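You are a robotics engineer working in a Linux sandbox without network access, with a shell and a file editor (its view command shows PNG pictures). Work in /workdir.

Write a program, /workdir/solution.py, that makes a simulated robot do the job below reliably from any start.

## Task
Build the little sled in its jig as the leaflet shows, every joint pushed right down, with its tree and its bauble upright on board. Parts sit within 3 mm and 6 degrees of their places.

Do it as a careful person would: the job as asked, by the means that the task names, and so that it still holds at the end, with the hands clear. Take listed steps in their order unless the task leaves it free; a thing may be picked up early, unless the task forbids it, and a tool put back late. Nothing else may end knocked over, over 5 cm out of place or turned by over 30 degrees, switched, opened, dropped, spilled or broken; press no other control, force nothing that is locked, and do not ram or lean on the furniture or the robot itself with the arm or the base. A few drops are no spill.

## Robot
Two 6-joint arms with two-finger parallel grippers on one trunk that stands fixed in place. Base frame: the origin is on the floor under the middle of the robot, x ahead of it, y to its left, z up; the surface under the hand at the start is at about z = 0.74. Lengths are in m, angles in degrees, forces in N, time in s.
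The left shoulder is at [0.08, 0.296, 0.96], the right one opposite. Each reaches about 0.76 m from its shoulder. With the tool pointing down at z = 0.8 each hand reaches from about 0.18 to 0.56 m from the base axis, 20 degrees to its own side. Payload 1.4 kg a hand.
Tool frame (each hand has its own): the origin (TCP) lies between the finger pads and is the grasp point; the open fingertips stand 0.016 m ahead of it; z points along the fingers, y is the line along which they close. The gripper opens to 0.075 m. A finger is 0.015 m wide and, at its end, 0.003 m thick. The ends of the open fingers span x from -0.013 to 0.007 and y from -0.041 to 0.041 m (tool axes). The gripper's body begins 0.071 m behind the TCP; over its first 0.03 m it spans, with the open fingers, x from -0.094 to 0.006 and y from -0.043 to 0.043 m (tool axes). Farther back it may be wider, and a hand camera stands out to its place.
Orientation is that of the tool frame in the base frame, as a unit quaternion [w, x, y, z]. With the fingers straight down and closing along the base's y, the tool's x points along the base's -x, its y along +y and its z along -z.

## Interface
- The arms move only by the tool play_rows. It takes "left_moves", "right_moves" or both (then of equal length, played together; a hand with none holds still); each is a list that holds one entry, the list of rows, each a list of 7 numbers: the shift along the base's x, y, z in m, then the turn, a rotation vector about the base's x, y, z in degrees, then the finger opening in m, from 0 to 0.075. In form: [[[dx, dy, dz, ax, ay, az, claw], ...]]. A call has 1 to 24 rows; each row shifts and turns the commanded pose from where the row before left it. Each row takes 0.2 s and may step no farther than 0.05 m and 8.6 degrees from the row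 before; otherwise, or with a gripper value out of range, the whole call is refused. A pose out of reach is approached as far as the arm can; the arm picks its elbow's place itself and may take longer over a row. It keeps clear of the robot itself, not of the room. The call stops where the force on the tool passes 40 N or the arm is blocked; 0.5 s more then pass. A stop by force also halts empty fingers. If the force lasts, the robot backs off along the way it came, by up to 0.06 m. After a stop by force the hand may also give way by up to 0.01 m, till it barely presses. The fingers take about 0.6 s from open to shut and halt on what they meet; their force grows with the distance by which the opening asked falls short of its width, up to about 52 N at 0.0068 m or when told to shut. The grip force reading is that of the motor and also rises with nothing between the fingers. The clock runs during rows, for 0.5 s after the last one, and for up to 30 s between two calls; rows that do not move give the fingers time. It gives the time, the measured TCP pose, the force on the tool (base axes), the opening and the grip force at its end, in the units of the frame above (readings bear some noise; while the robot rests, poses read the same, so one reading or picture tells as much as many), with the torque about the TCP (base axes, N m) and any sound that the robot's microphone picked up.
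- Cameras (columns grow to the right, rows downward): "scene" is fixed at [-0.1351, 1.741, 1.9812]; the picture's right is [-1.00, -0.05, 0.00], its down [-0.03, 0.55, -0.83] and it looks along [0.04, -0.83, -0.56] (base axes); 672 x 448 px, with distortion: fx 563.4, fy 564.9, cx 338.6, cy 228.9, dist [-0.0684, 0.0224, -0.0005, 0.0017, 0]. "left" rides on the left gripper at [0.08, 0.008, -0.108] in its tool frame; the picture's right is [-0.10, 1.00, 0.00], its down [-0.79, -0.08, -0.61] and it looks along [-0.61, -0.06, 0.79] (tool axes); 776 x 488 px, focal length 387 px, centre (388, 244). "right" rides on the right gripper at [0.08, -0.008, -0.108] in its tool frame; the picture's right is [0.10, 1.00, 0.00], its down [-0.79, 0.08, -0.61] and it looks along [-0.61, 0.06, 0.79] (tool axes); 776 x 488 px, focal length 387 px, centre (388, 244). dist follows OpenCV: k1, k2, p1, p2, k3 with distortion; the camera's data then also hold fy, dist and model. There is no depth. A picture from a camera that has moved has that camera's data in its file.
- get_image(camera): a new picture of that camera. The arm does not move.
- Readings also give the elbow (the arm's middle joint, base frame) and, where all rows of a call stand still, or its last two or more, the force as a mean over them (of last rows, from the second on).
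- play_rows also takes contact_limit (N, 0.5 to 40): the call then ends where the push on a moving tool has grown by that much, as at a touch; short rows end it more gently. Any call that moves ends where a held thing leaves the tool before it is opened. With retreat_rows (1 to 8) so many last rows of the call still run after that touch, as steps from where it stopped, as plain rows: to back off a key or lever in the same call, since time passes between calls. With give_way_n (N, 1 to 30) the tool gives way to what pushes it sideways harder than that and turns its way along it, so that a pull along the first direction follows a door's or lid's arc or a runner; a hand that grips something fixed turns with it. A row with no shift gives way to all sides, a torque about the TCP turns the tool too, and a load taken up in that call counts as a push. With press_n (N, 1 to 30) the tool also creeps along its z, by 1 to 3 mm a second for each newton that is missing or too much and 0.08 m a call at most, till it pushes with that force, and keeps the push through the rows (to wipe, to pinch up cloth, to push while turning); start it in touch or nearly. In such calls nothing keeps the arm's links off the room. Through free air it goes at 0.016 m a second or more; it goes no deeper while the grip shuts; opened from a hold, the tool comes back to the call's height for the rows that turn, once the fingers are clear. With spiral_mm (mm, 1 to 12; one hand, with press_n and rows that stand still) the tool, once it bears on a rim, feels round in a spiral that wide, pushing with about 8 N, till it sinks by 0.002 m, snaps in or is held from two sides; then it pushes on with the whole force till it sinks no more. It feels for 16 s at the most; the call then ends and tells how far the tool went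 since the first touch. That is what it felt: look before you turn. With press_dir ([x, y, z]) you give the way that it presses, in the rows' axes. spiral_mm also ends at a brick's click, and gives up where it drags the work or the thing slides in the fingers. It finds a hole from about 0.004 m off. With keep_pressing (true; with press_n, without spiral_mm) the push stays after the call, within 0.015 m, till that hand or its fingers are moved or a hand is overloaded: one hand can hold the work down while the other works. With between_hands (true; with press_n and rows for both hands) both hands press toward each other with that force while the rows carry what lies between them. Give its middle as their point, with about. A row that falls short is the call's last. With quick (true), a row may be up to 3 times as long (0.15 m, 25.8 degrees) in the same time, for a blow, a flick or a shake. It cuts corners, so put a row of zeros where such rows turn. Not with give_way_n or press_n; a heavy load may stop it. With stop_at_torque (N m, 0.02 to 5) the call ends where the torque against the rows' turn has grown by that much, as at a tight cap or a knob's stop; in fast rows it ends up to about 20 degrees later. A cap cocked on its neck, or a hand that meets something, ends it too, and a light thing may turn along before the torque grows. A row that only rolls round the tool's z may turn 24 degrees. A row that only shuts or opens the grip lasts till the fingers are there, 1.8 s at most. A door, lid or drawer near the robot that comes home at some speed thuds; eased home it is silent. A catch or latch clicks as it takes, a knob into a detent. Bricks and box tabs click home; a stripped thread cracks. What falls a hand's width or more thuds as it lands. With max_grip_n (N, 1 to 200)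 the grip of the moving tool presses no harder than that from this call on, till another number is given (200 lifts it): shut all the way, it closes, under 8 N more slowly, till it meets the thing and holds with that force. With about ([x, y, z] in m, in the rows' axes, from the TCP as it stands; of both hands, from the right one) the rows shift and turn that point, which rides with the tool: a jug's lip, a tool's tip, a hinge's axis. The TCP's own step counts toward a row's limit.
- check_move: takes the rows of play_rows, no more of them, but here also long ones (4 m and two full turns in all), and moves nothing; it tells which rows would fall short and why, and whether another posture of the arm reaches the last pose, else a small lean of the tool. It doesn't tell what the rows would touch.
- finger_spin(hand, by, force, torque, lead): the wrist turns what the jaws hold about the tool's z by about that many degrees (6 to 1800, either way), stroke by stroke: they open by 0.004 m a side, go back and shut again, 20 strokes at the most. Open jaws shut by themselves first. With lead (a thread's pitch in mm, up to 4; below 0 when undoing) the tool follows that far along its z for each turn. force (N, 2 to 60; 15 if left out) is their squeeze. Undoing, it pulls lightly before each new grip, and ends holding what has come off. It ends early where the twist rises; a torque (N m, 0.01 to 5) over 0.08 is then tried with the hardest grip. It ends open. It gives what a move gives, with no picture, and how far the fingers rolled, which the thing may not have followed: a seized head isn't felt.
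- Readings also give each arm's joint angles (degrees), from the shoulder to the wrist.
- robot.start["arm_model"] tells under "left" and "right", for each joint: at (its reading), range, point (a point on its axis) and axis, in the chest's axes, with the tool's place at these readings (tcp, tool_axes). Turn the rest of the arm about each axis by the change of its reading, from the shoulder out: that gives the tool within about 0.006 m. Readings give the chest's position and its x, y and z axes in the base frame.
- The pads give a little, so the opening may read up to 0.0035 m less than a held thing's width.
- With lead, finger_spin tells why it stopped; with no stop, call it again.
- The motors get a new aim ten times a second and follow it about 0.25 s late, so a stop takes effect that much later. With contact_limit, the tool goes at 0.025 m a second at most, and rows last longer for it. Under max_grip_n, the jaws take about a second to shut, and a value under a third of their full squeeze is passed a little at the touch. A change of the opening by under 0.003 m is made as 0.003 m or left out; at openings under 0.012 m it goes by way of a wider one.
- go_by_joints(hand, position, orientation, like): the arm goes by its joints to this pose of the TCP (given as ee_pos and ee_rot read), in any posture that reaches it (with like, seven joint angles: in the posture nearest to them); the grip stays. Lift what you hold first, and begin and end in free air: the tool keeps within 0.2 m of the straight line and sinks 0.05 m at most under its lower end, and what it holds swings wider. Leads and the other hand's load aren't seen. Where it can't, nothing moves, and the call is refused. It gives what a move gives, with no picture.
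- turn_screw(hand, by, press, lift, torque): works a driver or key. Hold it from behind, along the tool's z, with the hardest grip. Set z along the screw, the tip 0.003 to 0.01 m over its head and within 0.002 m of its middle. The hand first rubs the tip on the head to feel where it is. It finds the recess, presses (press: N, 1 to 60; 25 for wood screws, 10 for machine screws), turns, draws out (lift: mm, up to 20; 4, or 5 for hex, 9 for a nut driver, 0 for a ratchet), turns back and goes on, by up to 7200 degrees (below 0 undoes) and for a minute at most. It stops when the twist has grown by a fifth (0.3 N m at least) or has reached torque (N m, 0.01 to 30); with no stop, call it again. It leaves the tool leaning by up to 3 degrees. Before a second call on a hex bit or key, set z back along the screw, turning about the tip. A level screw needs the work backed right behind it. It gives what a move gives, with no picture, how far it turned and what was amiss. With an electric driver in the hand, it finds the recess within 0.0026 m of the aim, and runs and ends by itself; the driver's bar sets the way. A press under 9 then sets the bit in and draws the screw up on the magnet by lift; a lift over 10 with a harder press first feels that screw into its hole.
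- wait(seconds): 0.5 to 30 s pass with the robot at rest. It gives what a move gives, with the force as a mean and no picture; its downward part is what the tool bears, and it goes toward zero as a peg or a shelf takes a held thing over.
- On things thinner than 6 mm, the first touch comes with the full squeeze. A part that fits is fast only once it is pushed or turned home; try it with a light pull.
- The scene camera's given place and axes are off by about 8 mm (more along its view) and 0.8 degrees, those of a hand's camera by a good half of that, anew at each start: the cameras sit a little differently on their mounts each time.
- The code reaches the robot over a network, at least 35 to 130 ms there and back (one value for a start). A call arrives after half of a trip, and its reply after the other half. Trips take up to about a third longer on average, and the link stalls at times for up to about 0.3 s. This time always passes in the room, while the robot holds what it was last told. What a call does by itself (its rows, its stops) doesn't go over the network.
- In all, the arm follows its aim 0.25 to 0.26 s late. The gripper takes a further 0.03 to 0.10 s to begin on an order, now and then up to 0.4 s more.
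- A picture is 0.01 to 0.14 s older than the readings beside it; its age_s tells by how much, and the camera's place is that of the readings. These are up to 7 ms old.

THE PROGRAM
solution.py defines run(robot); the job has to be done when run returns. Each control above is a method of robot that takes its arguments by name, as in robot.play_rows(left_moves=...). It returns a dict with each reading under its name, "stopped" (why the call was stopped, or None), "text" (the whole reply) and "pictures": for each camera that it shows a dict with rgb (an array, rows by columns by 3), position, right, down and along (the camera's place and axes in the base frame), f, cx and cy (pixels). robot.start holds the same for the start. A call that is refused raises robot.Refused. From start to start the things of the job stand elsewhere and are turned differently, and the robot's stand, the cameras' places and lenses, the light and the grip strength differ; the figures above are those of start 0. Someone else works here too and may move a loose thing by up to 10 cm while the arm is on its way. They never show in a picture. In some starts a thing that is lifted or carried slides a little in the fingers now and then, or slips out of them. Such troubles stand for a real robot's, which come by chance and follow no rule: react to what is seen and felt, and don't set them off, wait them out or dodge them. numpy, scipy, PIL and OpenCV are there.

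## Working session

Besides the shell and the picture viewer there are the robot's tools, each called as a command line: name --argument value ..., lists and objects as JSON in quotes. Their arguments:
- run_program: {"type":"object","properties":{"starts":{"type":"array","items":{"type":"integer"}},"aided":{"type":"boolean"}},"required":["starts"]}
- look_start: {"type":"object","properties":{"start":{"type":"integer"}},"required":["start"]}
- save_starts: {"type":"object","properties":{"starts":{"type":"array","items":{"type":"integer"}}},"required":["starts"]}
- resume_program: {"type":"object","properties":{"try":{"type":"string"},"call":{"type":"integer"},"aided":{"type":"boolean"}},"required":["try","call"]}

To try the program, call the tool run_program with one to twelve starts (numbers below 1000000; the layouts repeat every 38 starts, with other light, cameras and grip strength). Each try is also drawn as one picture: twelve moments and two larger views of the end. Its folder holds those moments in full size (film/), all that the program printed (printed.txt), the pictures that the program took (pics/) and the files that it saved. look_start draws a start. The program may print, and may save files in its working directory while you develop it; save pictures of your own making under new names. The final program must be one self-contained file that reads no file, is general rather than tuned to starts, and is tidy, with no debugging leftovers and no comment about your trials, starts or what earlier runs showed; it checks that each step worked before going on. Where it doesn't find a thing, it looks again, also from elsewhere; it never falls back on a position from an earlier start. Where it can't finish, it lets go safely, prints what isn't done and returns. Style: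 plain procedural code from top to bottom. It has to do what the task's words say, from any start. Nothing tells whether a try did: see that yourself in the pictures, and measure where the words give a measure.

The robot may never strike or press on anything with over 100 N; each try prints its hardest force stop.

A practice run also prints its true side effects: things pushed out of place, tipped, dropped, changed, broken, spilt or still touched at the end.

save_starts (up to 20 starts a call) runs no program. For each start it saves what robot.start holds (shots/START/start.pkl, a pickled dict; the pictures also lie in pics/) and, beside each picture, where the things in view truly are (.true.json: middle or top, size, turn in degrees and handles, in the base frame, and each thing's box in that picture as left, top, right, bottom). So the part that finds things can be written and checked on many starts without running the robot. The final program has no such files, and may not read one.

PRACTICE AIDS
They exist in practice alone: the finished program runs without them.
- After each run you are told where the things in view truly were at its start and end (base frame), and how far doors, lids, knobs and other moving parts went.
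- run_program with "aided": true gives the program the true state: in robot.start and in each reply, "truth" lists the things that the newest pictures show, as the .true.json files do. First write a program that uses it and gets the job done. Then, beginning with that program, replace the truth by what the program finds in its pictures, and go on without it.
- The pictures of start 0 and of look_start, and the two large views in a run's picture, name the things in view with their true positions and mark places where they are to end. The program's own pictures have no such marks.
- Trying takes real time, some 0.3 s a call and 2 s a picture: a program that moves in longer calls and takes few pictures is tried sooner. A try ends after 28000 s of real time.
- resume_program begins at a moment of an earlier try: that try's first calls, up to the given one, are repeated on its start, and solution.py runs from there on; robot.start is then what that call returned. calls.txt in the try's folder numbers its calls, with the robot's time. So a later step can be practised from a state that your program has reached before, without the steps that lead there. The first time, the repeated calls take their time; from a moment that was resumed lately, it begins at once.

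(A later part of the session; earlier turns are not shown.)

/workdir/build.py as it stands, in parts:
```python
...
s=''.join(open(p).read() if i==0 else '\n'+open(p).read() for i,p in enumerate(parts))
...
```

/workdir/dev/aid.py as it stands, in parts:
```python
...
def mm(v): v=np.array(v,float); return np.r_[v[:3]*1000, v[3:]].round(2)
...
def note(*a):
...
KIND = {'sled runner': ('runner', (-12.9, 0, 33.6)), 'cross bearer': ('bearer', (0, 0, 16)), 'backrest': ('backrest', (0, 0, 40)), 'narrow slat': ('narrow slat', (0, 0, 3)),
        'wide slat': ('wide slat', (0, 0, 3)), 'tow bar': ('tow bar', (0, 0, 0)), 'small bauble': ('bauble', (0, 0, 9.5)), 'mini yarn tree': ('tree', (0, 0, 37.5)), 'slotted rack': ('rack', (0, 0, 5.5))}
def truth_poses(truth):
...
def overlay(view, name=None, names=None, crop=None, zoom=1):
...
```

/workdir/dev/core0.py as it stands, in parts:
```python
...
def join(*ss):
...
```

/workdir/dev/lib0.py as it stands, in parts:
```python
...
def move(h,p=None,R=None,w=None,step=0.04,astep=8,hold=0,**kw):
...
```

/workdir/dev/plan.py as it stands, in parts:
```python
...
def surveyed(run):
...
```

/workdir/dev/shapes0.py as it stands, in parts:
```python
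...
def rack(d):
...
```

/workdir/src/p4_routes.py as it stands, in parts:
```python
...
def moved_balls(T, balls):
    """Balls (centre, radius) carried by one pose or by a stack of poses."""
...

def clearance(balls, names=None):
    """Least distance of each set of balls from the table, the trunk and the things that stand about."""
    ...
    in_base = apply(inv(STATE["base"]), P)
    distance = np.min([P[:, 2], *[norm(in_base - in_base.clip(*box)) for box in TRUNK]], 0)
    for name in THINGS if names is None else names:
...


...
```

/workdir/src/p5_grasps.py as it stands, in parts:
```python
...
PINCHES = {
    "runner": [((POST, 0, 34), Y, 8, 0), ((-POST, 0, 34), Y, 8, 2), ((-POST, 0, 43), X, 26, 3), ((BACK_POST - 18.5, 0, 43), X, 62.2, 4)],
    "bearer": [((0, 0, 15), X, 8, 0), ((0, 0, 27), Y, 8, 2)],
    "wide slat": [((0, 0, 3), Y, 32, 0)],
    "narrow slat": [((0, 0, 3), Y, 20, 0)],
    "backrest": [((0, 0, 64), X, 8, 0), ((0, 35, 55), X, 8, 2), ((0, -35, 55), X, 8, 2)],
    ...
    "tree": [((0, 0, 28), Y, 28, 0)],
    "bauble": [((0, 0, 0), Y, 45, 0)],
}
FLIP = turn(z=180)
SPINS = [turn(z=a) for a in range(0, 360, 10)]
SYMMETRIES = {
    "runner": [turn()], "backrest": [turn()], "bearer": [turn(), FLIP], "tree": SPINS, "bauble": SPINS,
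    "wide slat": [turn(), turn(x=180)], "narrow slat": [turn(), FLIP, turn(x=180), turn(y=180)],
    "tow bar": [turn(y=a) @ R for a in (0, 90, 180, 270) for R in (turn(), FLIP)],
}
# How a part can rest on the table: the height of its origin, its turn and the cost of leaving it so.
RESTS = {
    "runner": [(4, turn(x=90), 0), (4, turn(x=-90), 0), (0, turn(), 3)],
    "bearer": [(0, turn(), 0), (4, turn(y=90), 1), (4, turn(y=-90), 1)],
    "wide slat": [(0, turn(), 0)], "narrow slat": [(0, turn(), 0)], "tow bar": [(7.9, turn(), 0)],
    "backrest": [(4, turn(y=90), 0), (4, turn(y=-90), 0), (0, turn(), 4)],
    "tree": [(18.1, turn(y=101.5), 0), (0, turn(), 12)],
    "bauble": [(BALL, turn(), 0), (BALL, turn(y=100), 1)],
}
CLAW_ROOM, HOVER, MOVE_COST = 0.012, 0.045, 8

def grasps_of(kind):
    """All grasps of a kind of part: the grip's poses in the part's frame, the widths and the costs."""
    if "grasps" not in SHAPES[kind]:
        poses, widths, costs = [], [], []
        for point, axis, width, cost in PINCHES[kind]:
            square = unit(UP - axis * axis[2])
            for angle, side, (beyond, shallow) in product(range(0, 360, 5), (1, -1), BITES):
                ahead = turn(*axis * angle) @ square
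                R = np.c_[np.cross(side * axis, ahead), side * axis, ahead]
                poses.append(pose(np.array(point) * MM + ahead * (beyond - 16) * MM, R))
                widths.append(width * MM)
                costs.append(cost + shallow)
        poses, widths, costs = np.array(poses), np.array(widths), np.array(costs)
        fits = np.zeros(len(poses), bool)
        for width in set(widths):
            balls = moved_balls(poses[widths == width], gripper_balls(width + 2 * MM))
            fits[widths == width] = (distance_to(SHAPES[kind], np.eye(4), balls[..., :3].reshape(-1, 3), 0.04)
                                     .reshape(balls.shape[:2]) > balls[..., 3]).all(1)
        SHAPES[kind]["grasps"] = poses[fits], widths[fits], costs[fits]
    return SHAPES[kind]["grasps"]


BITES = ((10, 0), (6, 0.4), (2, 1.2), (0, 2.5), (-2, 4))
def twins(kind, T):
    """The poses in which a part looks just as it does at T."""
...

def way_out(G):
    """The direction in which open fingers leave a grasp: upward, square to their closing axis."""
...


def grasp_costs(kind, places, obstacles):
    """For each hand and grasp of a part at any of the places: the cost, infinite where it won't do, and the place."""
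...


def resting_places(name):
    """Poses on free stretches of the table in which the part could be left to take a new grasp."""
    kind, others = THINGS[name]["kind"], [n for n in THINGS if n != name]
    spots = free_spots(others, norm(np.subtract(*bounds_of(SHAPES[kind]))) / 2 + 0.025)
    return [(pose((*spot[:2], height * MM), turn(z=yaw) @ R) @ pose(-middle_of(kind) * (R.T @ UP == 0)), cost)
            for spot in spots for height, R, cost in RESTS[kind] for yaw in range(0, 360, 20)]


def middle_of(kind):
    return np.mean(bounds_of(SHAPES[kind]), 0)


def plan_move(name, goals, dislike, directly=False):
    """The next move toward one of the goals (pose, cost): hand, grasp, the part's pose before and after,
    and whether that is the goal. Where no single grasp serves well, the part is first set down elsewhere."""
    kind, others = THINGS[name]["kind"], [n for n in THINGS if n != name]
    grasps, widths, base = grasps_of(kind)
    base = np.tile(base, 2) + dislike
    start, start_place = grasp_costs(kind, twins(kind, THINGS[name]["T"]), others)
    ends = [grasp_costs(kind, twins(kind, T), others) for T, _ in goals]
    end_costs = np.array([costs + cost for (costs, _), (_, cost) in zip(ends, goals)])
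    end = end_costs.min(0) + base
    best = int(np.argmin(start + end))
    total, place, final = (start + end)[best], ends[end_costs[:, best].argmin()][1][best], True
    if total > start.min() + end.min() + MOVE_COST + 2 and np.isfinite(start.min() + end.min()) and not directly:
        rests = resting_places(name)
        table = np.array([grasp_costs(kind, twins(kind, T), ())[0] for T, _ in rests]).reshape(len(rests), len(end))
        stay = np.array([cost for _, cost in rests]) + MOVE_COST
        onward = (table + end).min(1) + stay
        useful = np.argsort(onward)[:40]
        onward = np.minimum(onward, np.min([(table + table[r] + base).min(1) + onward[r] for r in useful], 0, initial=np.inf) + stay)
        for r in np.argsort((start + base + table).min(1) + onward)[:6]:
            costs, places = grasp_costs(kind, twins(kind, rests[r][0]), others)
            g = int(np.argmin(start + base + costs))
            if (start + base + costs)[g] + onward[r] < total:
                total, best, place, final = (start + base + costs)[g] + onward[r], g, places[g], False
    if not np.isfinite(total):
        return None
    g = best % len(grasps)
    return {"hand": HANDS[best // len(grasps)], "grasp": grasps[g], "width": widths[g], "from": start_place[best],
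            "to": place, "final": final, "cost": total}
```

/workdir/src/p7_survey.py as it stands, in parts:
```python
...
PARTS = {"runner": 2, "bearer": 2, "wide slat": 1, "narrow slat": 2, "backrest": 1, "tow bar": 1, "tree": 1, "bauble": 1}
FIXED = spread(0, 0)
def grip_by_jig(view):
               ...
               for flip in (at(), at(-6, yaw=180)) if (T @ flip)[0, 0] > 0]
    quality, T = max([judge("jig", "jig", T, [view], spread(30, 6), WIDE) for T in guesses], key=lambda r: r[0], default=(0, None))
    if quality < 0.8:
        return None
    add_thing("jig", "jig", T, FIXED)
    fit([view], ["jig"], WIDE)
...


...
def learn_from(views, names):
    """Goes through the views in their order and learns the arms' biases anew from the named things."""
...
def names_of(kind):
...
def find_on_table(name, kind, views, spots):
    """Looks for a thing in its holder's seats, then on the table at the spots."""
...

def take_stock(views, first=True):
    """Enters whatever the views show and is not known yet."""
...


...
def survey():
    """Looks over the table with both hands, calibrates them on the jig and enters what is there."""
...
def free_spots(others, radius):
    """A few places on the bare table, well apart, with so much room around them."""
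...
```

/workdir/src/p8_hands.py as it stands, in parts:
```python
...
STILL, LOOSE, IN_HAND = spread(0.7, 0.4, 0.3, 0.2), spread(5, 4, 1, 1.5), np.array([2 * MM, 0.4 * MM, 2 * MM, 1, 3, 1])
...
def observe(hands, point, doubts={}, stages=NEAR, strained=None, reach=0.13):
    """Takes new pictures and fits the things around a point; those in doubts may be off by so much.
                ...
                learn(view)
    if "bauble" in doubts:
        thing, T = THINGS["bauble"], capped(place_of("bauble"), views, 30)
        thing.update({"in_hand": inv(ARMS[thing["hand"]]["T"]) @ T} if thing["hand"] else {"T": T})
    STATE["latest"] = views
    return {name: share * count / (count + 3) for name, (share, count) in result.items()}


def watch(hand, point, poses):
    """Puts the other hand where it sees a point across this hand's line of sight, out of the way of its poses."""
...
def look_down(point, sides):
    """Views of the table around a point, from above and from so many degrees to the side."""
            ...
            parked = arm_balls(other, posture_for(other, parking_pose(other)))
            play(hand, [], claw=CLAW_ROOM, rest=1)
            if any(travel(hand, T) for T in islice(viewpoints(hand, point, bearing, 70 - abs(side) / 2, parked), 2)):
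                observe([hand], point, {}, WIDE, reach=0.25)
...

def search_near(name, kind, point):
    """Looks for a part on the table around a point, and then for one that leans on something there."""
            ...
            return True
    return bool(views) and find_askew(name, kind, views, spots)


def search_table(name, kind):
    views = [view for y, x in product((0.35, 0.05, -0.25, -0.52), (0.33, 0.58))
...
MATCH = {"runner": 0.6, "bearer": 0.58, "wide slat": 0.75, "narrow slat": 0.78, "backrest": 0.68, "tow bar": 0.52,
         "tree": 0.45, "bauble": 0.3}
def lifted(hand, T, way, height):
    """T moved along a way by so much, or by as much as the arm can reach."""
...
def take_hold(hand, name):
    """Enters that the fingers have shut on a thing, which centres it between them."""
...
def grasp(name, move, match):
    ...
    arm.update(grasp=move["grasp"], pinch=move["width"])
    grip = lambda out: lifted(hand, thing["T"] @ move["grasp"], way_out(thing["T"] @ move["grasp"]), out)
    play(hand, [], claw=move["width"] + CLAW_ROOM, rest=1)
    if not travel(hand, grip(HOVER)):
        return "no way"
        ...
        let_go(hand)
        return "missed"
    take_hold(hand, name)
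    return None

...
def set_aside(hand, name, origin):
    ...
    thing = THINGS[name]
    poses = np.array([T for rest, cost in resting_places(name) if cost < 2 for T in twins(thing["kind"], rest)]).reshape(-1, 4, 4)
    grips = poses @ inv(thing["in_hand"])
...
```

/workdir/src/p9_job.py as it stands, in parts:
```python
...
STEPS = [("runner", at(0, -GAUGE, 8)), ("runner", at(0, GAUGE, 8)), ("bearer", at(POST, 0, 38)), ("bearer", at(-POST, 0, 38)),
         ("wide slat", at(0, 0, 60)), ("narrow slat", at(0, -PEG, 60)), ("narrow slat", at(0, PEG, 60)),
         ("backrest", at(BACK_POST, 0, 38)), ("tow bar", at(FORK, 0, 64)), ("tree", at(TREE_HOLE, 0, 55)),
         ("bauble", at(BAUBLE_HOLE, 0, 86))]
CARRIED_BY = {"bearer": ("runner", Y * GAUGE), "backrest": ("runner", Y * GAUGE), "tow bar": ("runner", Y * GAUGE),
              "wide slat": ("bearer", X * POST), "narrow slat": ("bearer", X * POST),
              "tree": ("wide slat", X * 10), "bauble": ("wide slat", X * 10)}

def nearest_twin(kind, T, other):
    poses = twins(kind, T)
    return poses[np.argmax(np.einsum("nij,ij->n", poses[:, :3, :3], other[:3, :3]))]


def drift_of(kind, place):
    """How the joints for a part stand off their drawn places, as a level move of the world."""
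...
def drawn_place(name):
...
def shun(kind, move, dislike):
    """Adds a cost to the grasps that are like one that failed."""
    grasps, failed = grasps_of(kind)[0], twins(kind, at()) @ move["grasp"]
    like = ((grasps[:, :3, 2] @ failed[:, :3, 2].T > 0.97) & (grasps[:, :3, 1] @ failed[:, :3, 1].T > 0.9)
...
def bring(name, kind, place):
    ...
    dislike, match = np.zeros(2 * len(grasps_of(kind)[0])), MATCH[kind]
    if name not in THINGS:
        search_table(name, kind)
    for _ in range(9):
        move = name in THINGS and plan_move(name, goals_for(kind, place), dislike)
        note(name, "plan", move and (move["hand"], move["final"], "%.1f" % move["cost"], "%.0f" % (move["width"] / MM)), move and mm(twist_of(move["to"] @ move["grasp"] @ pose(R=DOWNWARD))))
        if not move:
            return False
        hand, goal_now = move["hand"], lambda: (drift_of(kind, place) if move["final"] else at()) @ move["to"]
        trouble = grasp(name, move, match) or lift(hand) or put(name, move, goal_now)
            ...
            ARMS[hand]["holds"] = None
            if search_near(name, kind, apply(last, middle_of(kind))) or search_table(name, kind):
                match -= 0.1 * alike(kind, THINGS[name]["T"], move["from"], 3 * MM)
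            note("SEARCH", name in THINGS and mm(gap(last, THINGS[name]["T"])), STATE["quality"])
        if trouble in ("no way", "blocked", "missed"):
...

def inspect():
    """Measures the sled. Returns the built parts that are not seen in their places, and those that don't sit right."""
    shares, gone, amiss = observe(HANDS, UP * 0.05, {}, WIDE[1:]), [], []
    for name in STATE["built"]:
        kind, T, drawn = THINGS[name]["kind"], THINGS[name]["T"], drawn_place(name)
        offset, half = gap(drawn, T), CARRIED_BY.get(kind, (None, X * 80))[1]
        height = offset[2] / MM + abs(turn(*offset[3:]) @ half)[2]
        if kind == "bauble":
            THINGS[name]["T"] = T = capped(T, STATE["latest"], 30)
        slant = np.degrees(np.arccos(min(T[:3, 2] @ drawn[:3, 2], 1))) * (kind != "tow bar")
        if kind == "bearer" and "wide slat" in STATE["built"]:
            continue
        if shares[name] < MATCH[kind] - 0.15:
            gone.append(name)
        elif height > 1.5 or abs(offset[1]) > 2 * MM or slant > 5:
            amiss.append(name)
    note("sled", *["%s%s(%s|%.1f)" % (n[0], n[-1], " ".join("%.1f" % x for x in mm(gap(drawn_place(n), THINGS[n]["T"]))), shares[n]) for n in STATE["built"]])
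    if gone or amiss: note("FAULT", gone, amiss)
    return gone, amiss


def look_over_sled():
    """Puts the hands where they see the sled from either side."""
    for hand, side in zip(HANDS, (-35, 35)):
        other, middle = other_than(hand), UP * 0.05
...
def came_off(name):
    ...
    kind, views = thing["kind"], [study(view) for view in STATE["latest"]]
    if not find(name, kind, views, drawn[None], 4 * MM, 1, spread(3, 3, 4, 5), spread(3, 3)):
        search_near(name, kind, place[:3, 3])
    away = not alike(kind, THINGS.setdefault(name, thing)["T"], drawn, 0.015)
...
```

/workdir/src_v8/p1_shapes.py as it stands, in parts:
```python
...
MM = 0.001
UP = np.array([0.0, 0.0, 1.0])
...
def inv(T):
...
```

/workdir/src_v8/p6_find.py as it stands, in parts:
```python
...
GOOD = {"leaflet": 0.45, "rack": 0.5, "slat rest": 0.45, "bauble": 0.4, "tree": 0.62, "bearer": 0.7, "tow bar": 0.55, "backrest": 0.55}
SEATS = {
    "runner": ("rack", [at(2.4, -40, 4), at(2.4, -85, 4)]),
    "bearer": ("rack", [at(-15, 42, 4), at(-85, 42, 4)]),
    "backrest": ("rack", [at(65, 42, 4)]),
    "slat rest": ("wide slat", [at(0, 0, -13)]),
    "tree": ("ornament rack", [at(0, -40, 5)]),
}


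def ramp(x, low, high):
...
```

View /workdir/pics/sv.png

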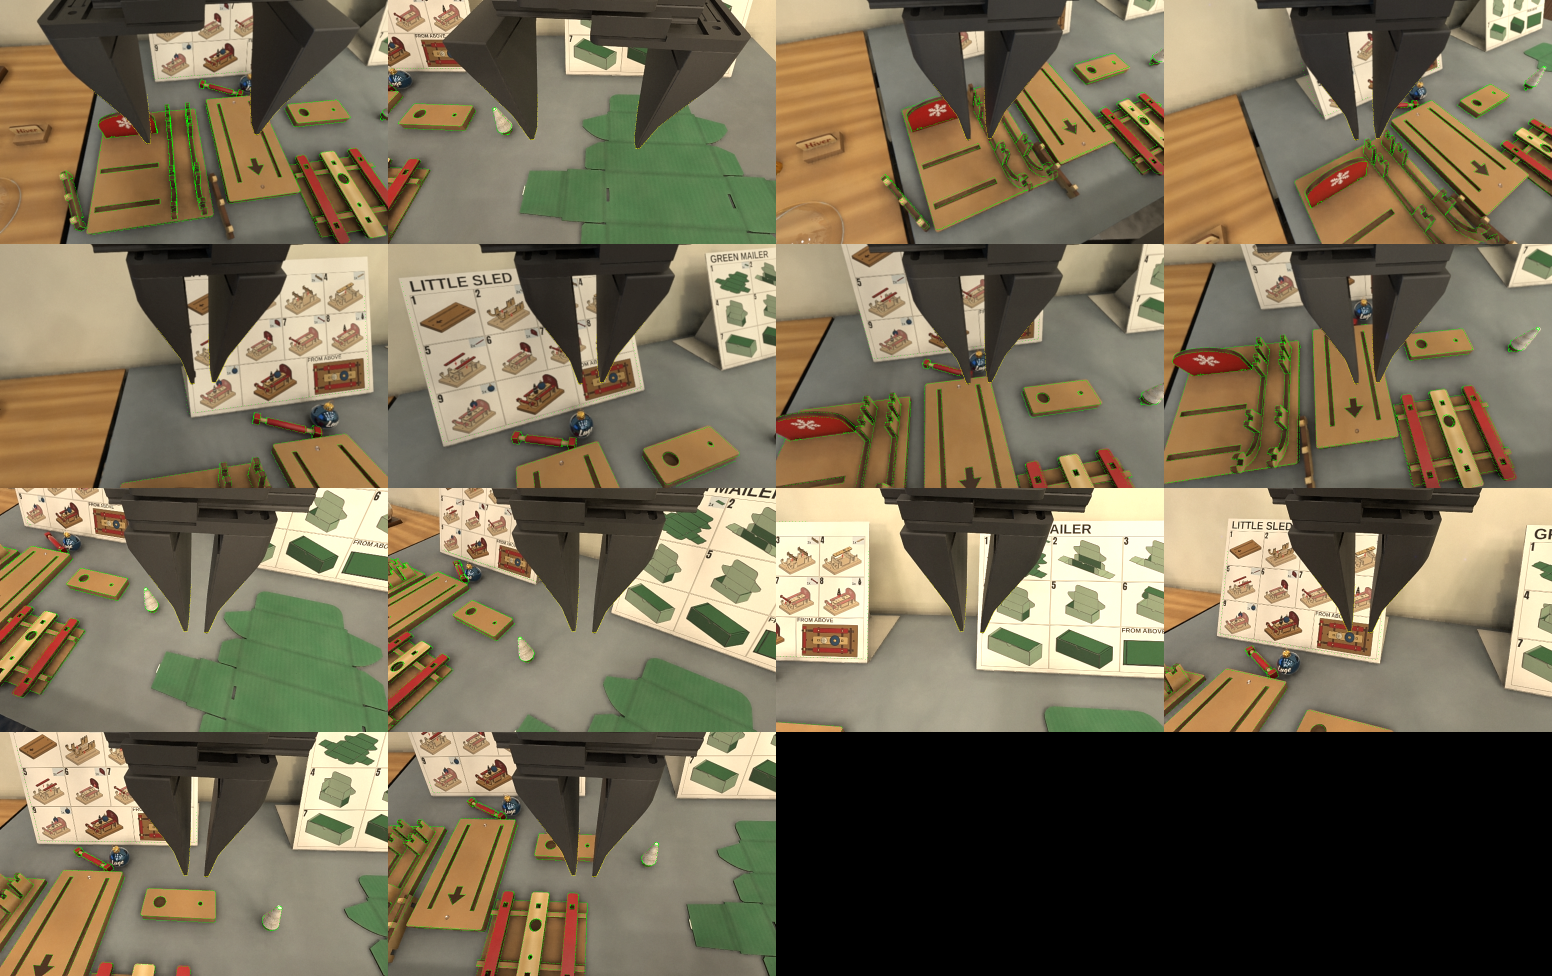

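```bash
cd /workdir && cat > dev/t68.py <<'E'
exec(open('/workdir/dev/plan.py').read().split("if __name__")[0])
run=(49,46); surveyed(run); views=[study(v) for v in STATE['views']]
_judge=judge; shots=[]
def judge(name,kind,T,views,sd,stages=NEAR):
    q,T2=_judge(name,kind,T,views,sd,stages)
    near=[dict(v) for v in best_views(views,apply(T,middle_of(kind)),4)]
    add_thing(name,kind,T2,STILL); sh=[fit([dict(v)],[name],FINE)[name] for v in near]
    if q>0.25 and len(shots)<3:
        row=[]
        for v in near:
            uv=pixels(v,apply(inv(camera_of(v))@T2,middle_of(kind))).astype(int); x,y=np.clip(uv[0]-90,0,596),np.clip(uv[1]-70,0,348)
            row.append(overlay(v,names=[name],crop=(x,y,x+180,y+140),zoom=2))
        shots.append(np.hstack(row))
    THINGS.pop(name)
    print(name,'%.2f'%q,mm(twist_of(inv(STATE['base'])@T2)),'col %.2f'%colour_score(SHAPES[kind],T2[None],near,100)[0],'over',overlapping(kind,T2[None],150,-0.5*MM)[0],[(round(a,2),b) for a,b in sh]); return q,T2
close=table_spots(views,0.005,0.05)
find_on_table('bauble','bauble',views,close); shots=shots[:1]; find_on_table('bearer 2','bearer',views,close)
cv2.imwrite('/workdir/pics/j.png',np.vstack(shots))
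E
python3 dev/t68.py; grep -A6 -i '"cross bearer"' shots/8/pics/*left*.true.json | tr -d ' \n' | cut -c1-400
```

```text
bauble 0.35 [576.3   85.   762.36  -0.38  -0.38   3.43] col 0.35 over False [(np.float64(0.46), 63), (np.float64(0.62), 64), (np.float64(0.45), 63), (np.float64(0.6), 62)]
bauble 0.35 [575.64  84.55 762.49  -0.82   1.61   7.45] col 0.36 over False [(np.float64(0.47), 61), (np.float64(0.57), 62), (np.float64(0.44), 65), (np.float64(0.59), 62)]
bauble 0.35 [578.1   85.69 762.19   3.14  -3.61   5.45] col 0.35 over False [(np.float64(0.48), 66), (np.float64(0.61), 61), (np.float64(0.46), 64), (np.float64(0.6), 59)]
bauble 0.23 [581.52  82.71 775.01 -20.72 -29.76   6.12] col 0.38 over False [(np.float64(0.29), 90), (np.float64(0.43), 62), (np.float64(0.17), 89), (np.float64(0.47), 60)]
bearer 2 0.00 [300.06 378.23 745.     0.09  -2.08   1.17] col 0.88 over True [(np.float64(0.71), 172), (np.float64(0.7), 194), (np.float64(0.72), 177), (0.0, 0)]
bearer 2 0.00 [368.12 379.19 744.43   0.55  -1.     1.31] col 0.90 over True [(np.float64(0.55), 206), (np.float64(0.58), 220), (np.float64(0.55), 212), (np.float64(0.08), 125)]
bearer 2 0.57 [287.29 214.92 740.23   0.39   0.31  97.38] col 0.87 over False [(np.float64(0.65), 229), (np.float64(0.51), 250), (np.float64(0.64), 246), (np.float64(0.53), 181)]
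bearer 2 0.58 [287.29 214.91 740.22   0.37   0.29  97.38] col 0.87 over False [(np.float64(0.64), 229), (np.float64(0.51), 250), (np.float64(0.64), 246), (np.float64(0.53), 181)]
bearer 2 0.58 [287.29 214.92 740.23   0.39   0.29  97.38] col 0.87 over False [(np.float64(0.64), 229), (np.float64(0.51), 250), (np.float64(0.64), 246), (np.float64(0.54), 181)]
bearer 2 0.58 [287.29 214.92 740.22   0.39   0.28  97.38] col 0.87 over False [(np.float64(0.64), 229), (np.float64(0.51), 250), (np.float64(0.64), 246), (np.float64(0.53), 181)]
bearer 2 0.00 [284.58 230.68 744.05  63.97  73.34 -64.13] col 0.63 over True [(np.float64(0.35), 207), (np.float64(0.28), 217), (np.float64(0.28), 204), (np.float64(0.54), 96)]
bearer 2 0.33 [285.83 221.09 743.49  66.29  72.02 -65.86] col 0.60 over False [(np.float64(0.21), 216), (np.float64(0.26), 284), (np.float64(0.4), 260), (np.float64(0.52), 148)]
bearer 2 0.33 [285.81 221.   743.47  66.25  72.   -65.73] col 0.60 over False [(np.float64(0.21), 215), (np.float64(0.26), 284), (np.float64(0.41), 260), (np.float64(0.5), 150)]
bearer 2 0.00 [284.58 230.71 744.07  63.96  73.35 -64.18] col 0.63 over True [(np.float64(0.35), 207), (np.float64(0.27), 217), (np.float64(0.28), 204), (np.float64(0.54), 96)]
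{"time_s":0.0,"things":[{"name":"sledrunner","centre":[0.387,0.295,0.778],"size":[0.008,0.23,0.067],"yaw":-90.0,"tilt":0,"foot_top_z":[0.744,0.811],"box":[414,76,444,317]},{"name":"sledrunner","centre":[0.387,0.25,0.778],"size":[0.008,0.23,0.067],"yaw":-90.0,"tilt":0,"foot_top_z":[0.744,0.811],"box":[345,85,400,321]},{"name":"crossbearer","centre":[0.293,0.214,0.756],"size":[0.11,0.008,0.032],"yaw
```

View /workdir/pics/j.png

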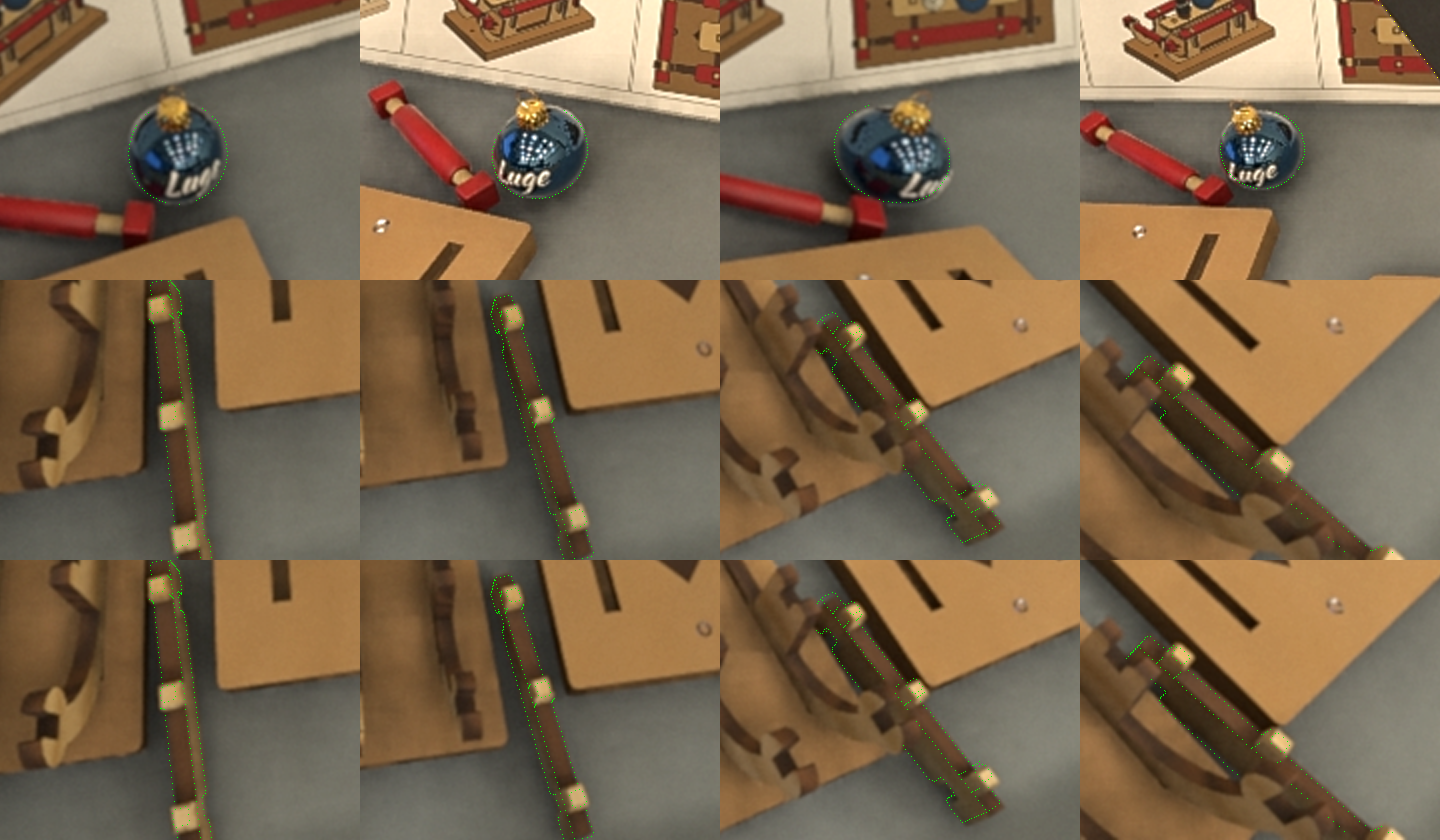

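```bash
cd /workdir && rm -rf src_v9 && cp -r src src_v9 && cat > dev/ed.py <<'E'
import re
def sub(path, old, new, count=1):
    p='/workdir/src/'+path; s=open(p).read()
    assert s.count(old)>=1, (path, old[:60]); assert count!=1 or s.count(old)==1, ('many', old[:60])
    open(p,'w').write(s.replace(old,new))
def func(path, name, new):
    "replace a top-level function"
    p='/workdir/src/'+path; s=open(p).read()
    m=re.search(r'^def %s\(.*?(?=^\S|\Z)'%name, s[:], re.S|re.M)
    start=m.start(); rest=s[start:]; k=re.search(r'\n(?=\S)', rest[rest.index('\n'):]); end=start+rest.index('\n')+k.start()+1 if k else len(s)
    body=s[start:end]; tail=body[len(body.rstrip('\n')):]
    open(p,'w').write(s[:start]+(new.strip('\n')+tail if new.strip() else '')+s[end:])
E
cat > /tmp/e1.py <<'E'
exec(open('/workdir/dev/ed.py').read())
F='p6_find.py'
sub(F,'''SEATS = {
    "runner": ("rack", [at(2.4, -40, 4), at(2.4, -85, 4)]),
    "bearer": ("rack", [at(-15, 42, 4), at(-85, 42, 4)]),
    "backrest": ("rack", [at(65, 42, 4)]),
    "slat rest": ("wide slat", [at(0, 0, -13)]),
    "tree": ("ornament rack", [at(0, -40, 5)]),
}''','''SEATS = {
    "runner": [("rack", at(2.4, -40, 4)), ("rack", at(2.4, -85, 4))],
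    "bearer": [("rack", at(-15, 42, 4)), ("rack", at(-85, 42, 4))],
    "backrest": [("rack", at(65, 42, 4))],
    "slat rest": [("wide slat", at(0, 0, -13))],
    "tree": [("ornament rack", at(0, -40, 5))],
    "bauble": [("ornament rack", at(0, 38, 35)), ("wide slat", at(BAUBLE_HOLE, 0, 26))],
}
FAIR = 0.72''')
func(F,'capped','''
def find_cap(views, doubt):
    """Turns the bauble so that its cap lies where the views show gold; it may be off by so many degrees."""
    thing, ways = THINGS["bauble"], unit(np.random.default_rng(0).normal(size=(100000, 3)))
    (axis, centre), ways = thing["T"][:3, 2:].T, ways[ways[:, 2] > -0.6]
    angles, sd, thing["sd"] = np.degrees(np.arccos((ways @ axis).clip(-1, 1))), thing["sd"], FIXED
    total = -0.5 * (angles / doubt) ** 2
    for view in views:
        view = {**study(view), "prior": np.diag(spread(1.5, 0) ** 2)}
        fit([view], ["bauble"])
        ball, P = (apply(inv(camera_of(view)), points) for points in (centre, centre + ways * 24.5 * MM))
        scale = view["f"] * MM / max(ball[2], 0.1)
        brush = cv2.getStructuringElement(cv2.MORPH_ELLIPSE, (2 * int(3 * scale) + 1,) * 2)
        gold = cv2.morphologyEx(view["colours"][GOLDEN], cv2.MORPH_CLOSE, brush) / np.float32(255)
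        v, u, seen = sample(view, P)
        seen &= (((P - ball) * P).sum(1) < 0) | (norm(np.cross(ball, unit(P))) > BALL * MM)
        total += 100 * (cv2.GaussianBlur(gold, (0, 0), 5 * scale)[v, u] - 0.1) * seen
    best = total.argmax()
    thing.update(T=pose(centre, turn(*unit(np.cross(axis, ways[best])) * angles[best]) @ thing["T"][:3, :3]), sd=sd)
''')
sub(F,'''    if kind == "bauble":
        THINGS[name]["T"] = capped(THINGS[name]["T"], near)
''','''    if kind == "bauble":
        find_cap(near, 90)
''')
func(F,'find','''
def guess_among(name, kind, views, poses, slack=3 * MM, count=4, freedom=spread(3, 4, 0, 0), sd=spread(4, 4, 1, 1)):
    """The best guess at a thing near the given poses: its merit, which is over 1 if the pictures bear it out, and its pose."""
    upright = poses[:, 2, 2] > 0.9
    tries = [T for some in (poses[upright], poses[~upright]) for T in best_poses(kind, some, views, slack, count, freedom)]
    quality, T = best_of(*[judge(name, kind, T, views, sd) for T in tries])
    return quality / GOOD.get(kind, 0.65), T


def best_of(*guesses):
    return max(guesses, key=lambda guess: guess[0], default=(0, None))


def enter(name, kind, guess, least=1.0):
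    """Enters a thing if the guess at it has merit enough. Returns whether it has."""
    note("guess", name, float(guess[0]))
    if guess[0] > least:
        add_thing(name, kind, guess[1], spread(4, 4, 1, 1))
    return guess[0] > least
''')
F='p7_survey.py'
sub(F,'''    quality, T = max([judge("jig", "jig", T, [view], spread(30, 6), WIDE) for T in guesses], key=lambda r: r[0], default=(0, None))
    if quality < 0.8:
        return None
''','''    quality, T = best_of(*[judge("jig", "jig", T, [view], spread(30, 6), WIDE) for T in guesses])
    if quality < 0.8:
        return None
''')
func(F,'find_on_table','''
def seats_of(kind):
    return np.array([THINGS[holder]["T"] @ seat for holder, seat in SEATS.get(kind, ()) if holder in THINGS]).reshape(-1, 4, 4)


def guess_on_table(name, kind, views, spots):
    """Looks for a thing in its holder's seats, then on the table at the spots."""
    guess = guess_among(name, kind, views, seats_of(kind))
    if guess[0] * GOOD.get(kind, 0.65) > 0.78:
        return guess
    spots = spots if kind in ("bauble", "wide slat", "narrow slat") and "slat rest" in THINGS else spots[support_under(spots) == 0]
    return best_of(guess, guess_among(name, kind, views, poses_to_try(kind, views, spots, 12 if kind == "tree" else 6)))
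''')
func(F,'find_askew','''
def guess_askew(name, kind, views, spots):
    """Looks for a part that has come to lie on other things or leans on them."""
    poses = np.concatenate([poses_to_try(kind, views, spots[::2] + UP * height, 12) for height in (0.008, 0.017, 0.035, 0.065)])
    return guess_among(name, kind, views, poses, 5 * MM, 6, spread(5, 6, 6, 12), spread(5, 6))
''')
func(F,'take_stock','''
def take_stock(views):
    """Enters what the views show: first the big things, which sharpen the arms' calibration, then the small ones,
    and in the end a fair guess at whatever is still missing."""
    poses = np.array([at(x, y, 0, yaw) for x in range(110, 290, 8) for y in range(-120, 121, 8) for yaw in range(-15, 16, 2)])
    enter("leaflet", "leaflet", guess_among("leaflet", "leaflet", views, poses, 5 * MM, 3, spread(5, 1.5, 0, 0)), FAIR)
    for view in views:
        view.pop("colours", None)
    wide, close = table_spots(views, 0.008, 0.12), table_spots(views, 0.005, 0.05)
    big = ("rack", "ornament rack", "wide slat", "narrow slat", "slat rest", "runner", "backrest", "bearer")
    small = ("tow bar", "bauble", "tree")
    for kinds, least in ((big, 1), (small, 1), (big + small, FAIR)):
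        for kind in kinds:
            for name in [name for name in names_of(kind) if name not in THINGS]:
                spots = wide if kind in ("rack", "wide slat", "narrow slat") else close
                enter(name, kind, guess_on_table(name, kind, views, spots), least)
        if kinds is big:
            names = [name for name in THINGS if name != "leaflet"]
            fit(views, names)
            for name in names[1:]:
                THINGS[name]["sd"] = spread(1, 0.5, 0.3, 0.2)
            learn_from(views, names)
''')
F='p8_hands.py'
sub(F,'''    if "bauble" in doubts:
        thing, T = THINGS["bauble"], capped(place_of("bauble"), views, 30)
        thing.update({"in_hand": inv(ARMS[thing["hand"]]["T"]) @ T} if thing["hand"] else {"T": T})
''','')
func(F,'search_near','''
def search(name, kind, point):
    """Looks for a part around a point, then all over the table; in the end a fair guess has to do.
    Returns whether it was found."""
    THINGS.pop(name, None)
    tour = [apply(STATE["base"], (x, y, TABLE)) for y, x in product((0.35, 0.05, -0.25, -0.52), (0.33, 0.58))]
    views, guess = [], best_of()
    for points, sides, reach in (([point], (-25, 30), 0.16), ([point], (-55,), 0.16), (tour, (0,), 2)):
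        views += [view for there in points for view in look_down(there, sides)]
        spots = table_spots(views + STATE["views"], 0.005, 0.2 if reach < 1 else 0.08)
        spots = spots[norm(spots - point * (1, 1, 0)) < reach]
        for look_for in (guess_on_table, guess_askew)[:1 + (len(sides) == 1)]:
            guess = best_of(guess, look_for(name, kind, views, spots)) if views and guess[0] < 1 else guess
        if guess[0] > 1:
            break
    return enter(name, kind, guess, FAIR)
''')
func(F,'search_table','')
sub(F,'''def watch(hand, point, poses):''','''def set_fingers(hand, claw):
    """Opens or shuts empty fingers, after rising off whatever stands between or beside them."""
    T = ARMS[hand]["T"]
    sweep = np.concatenate([gripper_balls(width) for width in np.linspace(ARMS[hand]["width"], claw, 6)])
    if clearance(moved_balls(T, sweep)) < 8 * MM:
        glide(hand, lifted(hand, T, way_out(T), 0.035))
    play(hand, [], claw=claw, rest=1)


def watch(hand, point, poses):''')
sub(F,'''            play(hand, [], claw=CLAW_ROOM, rest=1)
            if any(travel''','''            set_fingers(hand, CLAW_ROOM)
            if any(travel''')
sub(F,'''    grip = lambda out: lifted(hand, thing["T"] @ move["grasp"], way_out(thing["T"] @ move["grasp"]), out)
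    play(hand, [], claw=move["width"] + CLAW_ROOM, rest=1)
''','''    pinch = move["lean"] @ move["grasp"]
    grip = lambda out: lifted(hand, thing["T"] @ pinch, way_out(thing["T"] @ pinch), out)
    set_fingers(hand, move["width"] + CLAW_ROOM + 2 * abs(move["lean"][0, 2]) * bounds_of(thing["shape"])[1][2])
''')
sub(F,'''        return "missed"
    take_hold(hand, name)''','''        return "missed"
    thing["T"] = thing["T"] @ move["lean"]
    take_hold(hand, name)''')
F='p5_grasps.py'
sub(F,'''    "bauble": [((0, 0, 0), Y, 45, 0)],
}
''','''    "bauble": [((0, 0, 0), Y, 45, 0)],
}
# These hold well enough to carry a part, but not to push it home.
WEAK_PINCHES = {
    "bearer": [((0, y, 15), X, 8, 2) for y in (-24, 24)] + [((x, y, 30), Y, 8, 3 + abs(y) / 20) for x in (-3, 3) for y in (-PEG, 0, PEG)],
    "wide slat": [((x, 0, 3), Y, 32, 2) for x in (-30, 30)],
    "narrow slat": [((x, 0, 3), Y, 20, 2) for x in (-30, 30)],
    "tow bar": [((0, y, 0), turn(y=a) @ X, 13.2, 2) for y in (-24, 24) for a in (0, -15, 15, -30, 30)]
    + [((0, y, 5), Y, 12, 4) for y in (-52, 52)] + [((0, y, 0), X, 15.8, 3) for y in (-52, 52)],
}
''')
sub(F,'''    "bauble": [(BALL, turn(), 0), (BALL, turn(y=100), 1)],
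''','''    "bauble": [(BALL, turn(), 12)],
''')
func(F,'grasps_of','''
def grasps_of(kind):
    """All grasps of a kind of part: the grip's poses in the part's frame, the widths, the costs, and which are weak."""
    if "grasps" not in SHAPES[kind]:
        poses, facts = [], []
        for weak, pinches in enumerate((PINCHES[kind], WEAK_PINCHES.get(kind, ()))):
            for (point, axis, width, cost), angle, side, (beyond, shallow) in product(pinches, range(0, 360, 5), (1, -1), BITES):
                ahead = turn(*axis * angle) @ unit(UP - axis * axis[2])
                R = np.c_[np.cross(side * axis, ahead), side * axis, ahead]
                poses.append(pose(np.array(point) * MM + ahead * (beyond - 16) * MM, R))
                facts.append((width * MM, cost + shallow, weak))
        poses, facts, fits = np.array(poses), np.array(facts), np.zeros(len(poses), bool)
        for width in set(facts[:, 0]):
            balls = moved_balls(poses[facts[:, 0] == width], gripper_balls(width + 2 * MM))
            distance = distance_to(SHAPES[kind], np.eye(4), balls[..., :3].reshape(-1, 3), 0.04)
            fits[facts[:, 0] == width] = (distance.reshape(balls.shape[:2]) > balls[..., 3]).all(1)
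        SHAPES[kind]["grasps"] = poses[fits], *facts[fits].T
    return SHAPES[kind]["grasps"]
''')
func(F,'grasp_costs','''
def grasp_costs(kind, choices, obstacles):
    """For each hand and grasp of a part at any of the choices (pose, cost): the cost, infinite where it
    won't do, and the part's pose."""
    grasps, widths = grasps_of(kind)[:2]
    places = np.concatenate([twins(kind, T) for T, _ in choices])
    G = places[:, None] @ grasps
    slope, lean = np.degrees(np.arcsin(abs(G[..., 2, 1]).clip(0, 1))), np.degrees(np.arccos((-G[..., 2, 2]).clip(-1, 1)))
    costs = np.full((2, *lean.shape), np.inf)
    k = (slope < (35 if kind == "tow bar" else 20)) & (lean < 85)
    for h, hand in enumerate(HANDS):
        above = G[k] + pose(UP * 0.025) - pose()
        margin = np.minimum(rough_joints(hand, G[k])[1], rough_joints(hand, above)[1])
        costs[h][k] = np.where(margin > 2.5, 8 / margin.clip(1), np.inf) + (lean[k] / 32) ** 2 + (slope[k] / 15) ** 2
    for width in set(widths):
        k = np.isfinite(costs).any(0) & (widths == width)
        balls = moved_balls(G[k], gripper_balls(min(width + CLAW_ROOM, OPEN)))
        room, out = (balls[..., 2] - balls[..., 3]).min(-1) + MM, np.c_[way_out(G[k]), np.zeros(k.sum())]
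        for lift in (0, 0.012, 0.028) if obstacles else ():
            left = room > MM
            room[left] = np.minimum(room[left], clearance(balls[left] + out[left, None] * lift, obstacles, False))
        costs[:, k] += np.where(room > MM, 2 * MM / room.clip(MM), np.inf)
    costs += np.repeat([cost for _, cost in choices], len(SYMMETRIES[kind]))[:, None]
    return costs.min(1).ravel(), places[costs.argmin(1).ravel()]


def tipped(name):
    """A part's pose and, for a standing plate, those to which leaning fingers may tip it as they shut, with costs."""
    kind, T = THINGS[name]["kind"], THINGS[name]["T"]
    most = 0 if kind not in ("bearer", "backrest") or T[2, 2] < 0.95 or T[2, 3] > 0.01 else 10 if T[2, 3] > 2 * MM else 15
    return [(T @ pose(R=turn(y=a)), 0.35 * abs(a)) for a in range(-most, most + 1, 5)]
''')
func(F,'resting_places','''
def resting_places(name):
    """Poses in which the part could be left to take a new grasp, with costs: on free stretches of the table,
    and for the bauble, which would roll there, in its rack."""
    kind, others = THINGS[name]["kind"], [n for n in THINGS if n != name]
    spots = free_spots(others, norm(np.subtract(*bounds_of(SHAPES[kind]))) / 2 + 0.025)
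    rests = [(pose((*spot[:2], height * MM), turn(z=yaw) @ R) @ pose(-middle_of(kind) * (R.T @ UP == 0)), cost)
             for spot in spots for height, R, cost in RESTS[kind] for yaw in range(0, 360, 360 if kind == "bauble" else 20)]
    if kind == "bauble" and "ornament rack" in THINGS:
        rests += [(pose(seats_of(kind)[0, :3, 3], turn(z=yaw) @ turn(y=tilt)), 0)
                  for tilt in (0, 20, 40, 60, 80) for yaw in range(0, 360, 20 if tilt else 360)]
    return rests
''')
func(F,'plan_move','''
def plan_move(name, goals, dislike, directly=False):
    """The next move toward one of the goals (pose, cost): hand, grasp, the part's pose before and after,
    and whether that is the goal. Where no single grasp serves well, the part is first set down elsewhere."""
    kind, others = THINGS[name]["kind"], [n for n in THINGS if n != name]
    grasps, widths, base, weak = grasps_of(kind)
    base = np.tile(base, 2) + dislike
    (start, start_place), (end, end_place) = (grasp_costs(kind, choices, others) for choices in (tipped(name), goals))
    end += base + 30 * np.tile(weak, 2)
    best = int(np.argmin(start + end))
    total, place, final = (start + end)[best], end_place[best], True
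    if total > start.min() + end.min() + MOVE_COST + 2 and not directly:
        rests = resting_places(name)
        table = np.array([grasp_costs(kind, [(T, 0)], ())[0] for T, _ in rests]).reshape(len(rests), len(end))
        stay = np.array([cost for _, cost in rests]) + MOVE_COST
        onward = (table + end).min(1) + stay
        useful = np.argsort(onward)[:40]
        onward = np.minimum(onward, np.min([(table + table[r] + base).min(1) + onward[r] for r in useful], 0, initial=np.inf) + stay)
        for r in np.argsort((start + base + table).min(1) + onward)[:6]:
            costs, places = grasp_costs(kind, [(rests[r][0], 0)], others)
            g = int(np.argmin(start + base + costs))
            if (start + base + costs)[g] + onward[r] < total:
                total, best, place, final = (start + base + costs)[g] + onward[r], g, places[g], False
    if not np.isfinite(total):
        return None
    g, origin = best % len(grasps), nearest_twin(kind, THINGS[name]["T"], start_place[best])
    return {"hand": HANDS[best // len(grasps)], "grasp": grasps[g], "width": widths[g], "from": origin,
            "lean": inv(origin) @ start_place[best], "to": place, "final": final, "cost": total}
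''')
sub(F,'''def way_out(G):''','''def nearest_twin(kind, T, other):
    poses = twins(kind, T)
    return poses[np.argmax(np.einsum("nij,ij->n", poses[:, :3, :3], other[:3, :3]))]


def way_out(G):''')
F='p4_routes.py'
sub(F,'def clearance(balls, names=None):','def clearance(balls, names=None, table=True):')
sub(F,'np.min([P[:, 2], *[','np.min([P[:, 2] + (not table), *[')
F='p9_job.py'
func(F,'nearest_twin','')
sub(F,'''    if name not in THINGS:
        search_table(name, kind)
    for _ in range(9):
''','''    if name not in THINGS:
        search(name, kind, place[:3, 3])
    for _ in range(9):
        if kind == "bauble" and name in THINGS and search(name, kind, THINGS[name]["T"][:3, 3]):
            note("cap", mm(twist_of(THINGS[name]["T"])))
            if THINGS[name]["T"][2, 2] > np.cos(np.radians(5)) and THINGS[name]["T"][2, 3] < 0.05:
                THINGS[name]["T"] = pose(THINGS[name]["T"][:3, 3])
''')
sub(F,'''            if search_near(name, kind, apply(last, middle_of(kind))) or search_table(name, kind):''','''            if search(name, kind, apply(last, middle_of(kind))):''')
sub(F,''', mm(gap(last, THINGS[name]["T"])), STATE["quality"])''' if False else '''mm(gap(last, THINGS[name]["T"])), STATE["quality"])''','''mm(gap(last, THINGS[name]["T"])))''')
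func(F,'inspect','''
def inspect():
    """Measures the sled. Returns the built parts that are not seen in their places, and those that don't sit right."""
    shares, gone, amiss = observe(HANDS, UP * 0.05, {}, WIDE[1:]), [], []
    if "bauble" in STATE["built"]:
        find_cap(STATE["latest"], 30)
        shares["bauble"] = colour_score(SHAPES["bauble"], THINGS["bauble"]["T"][None], STATE["latest"], 100)[0]
    for name in STATE["built"]:
        kind, T, drawn = THINGS[name]["kind"], THINGS[name]["T"], drawn_place(name)
        offset, half = gap(drawn, T), CARRIED_BY.get(kind, (None, X * 80))[1]
        height = offset[2] / MM + abs(turn(*offset[3:]) @ half)[2] * (kind != "bauble")
        astray = norm(apply(T, middle_of(kind)) - apply(drawn, middle_of(kind))) / MM * (kind != "bauble")
        slant = np.degrees(np.arccos(min(T[:3, 2] @ drawn[:3, 2], 1))) * (kind != "tow bar")
        if kind == "bearer" and "wide slat" in STATE["built"]:
            continue
        if shares[name] < MATCH[kind] - 0.15:
            gone.append(name)
        elif height > 2.1 or astray > 2.4 or slant > 4.5:
            amiss.append(name)
    note("sled", *["%s%s(%s|%.1f)" % (n[0], n[-1], " ".join("%.1f" % x for x in mm(gap(drawn_place(n), THINGS[n]["T"]))), shares[n]) for n in STATE["built"]])
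    note_truth()
    if gone or amiss: note("FAULT", gone, amiss)
    return gone, amiss
''')
sub(F,'''        play(hand, [], claw=CLAW_ROOM, rest=1)
''','''        set_fingers(hand, CLAW_ROOM)
''')
sub(F,'''    if not find(name, kind, views, drawn[None], 4 * MM, 1, spread(3, 3, 4, 5), spread(3, 3)):
        search_near(name, kind, place[:3, 3])''','''    if not enter(name, kind, guess_among(name, kind, views, drawn[None], 4 * MM, 1, spread(3, 3, 4, 5), spread(3, 3))):
        search(name, kind, place[:3, 3])''')
E
python3 /tmp/e1.py && cat >> dev/aid.py <<'E'
def note_truth():
    t = getattr(STATE.get('robot'), '__dict__', {}).get('last_truth')
    if not t: return
    out = []
    for kind, T, x in truth_poses(t):
        c = apply(STATE['base'], x['centre']); c[2] = x['centre'][2] - TABLE
        for k, place in STEPS:
            d = (c - apply(place, np.array(KIND[x['name']][1]) * MM)) / MM
            if k == kind and norm(d) < 25: out.append('%s(%.1f %.1f %.1f|%s)' % (kind[0] + kind[-1], *d, x.get('tilt')))
    note('true', *out)
E
cat > exp/sv.py <<'E'
def go(robot):
    set_up(robot); STATE['built'] = {}; t0 = time.time()
    survey(); note('survey', round(time.time() - t0), 'jig', mm(twist_of(inv(STATE['base'])))[[0,1,5]], 'missing', [n for k in list(PARTS)+['leaflet','rack','slat rest','ornament rack'] for n in names_of(k) if n not in THINGS])
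E
python3 build.py dev/aid.py exp/sv.py; python3 build.py | tail -2; python3 build.py dev/aid.py exp/sv.py
```

```text
2251 lines
undefined: []
unused: 
undefined: ['keep', 'mm', 'note', 'note_truth']
unused: ['BLUE', 'between', 'build', 'clear_hands', 'set_up', 'survey']
2251 lines
undefined: []
unused: 
```

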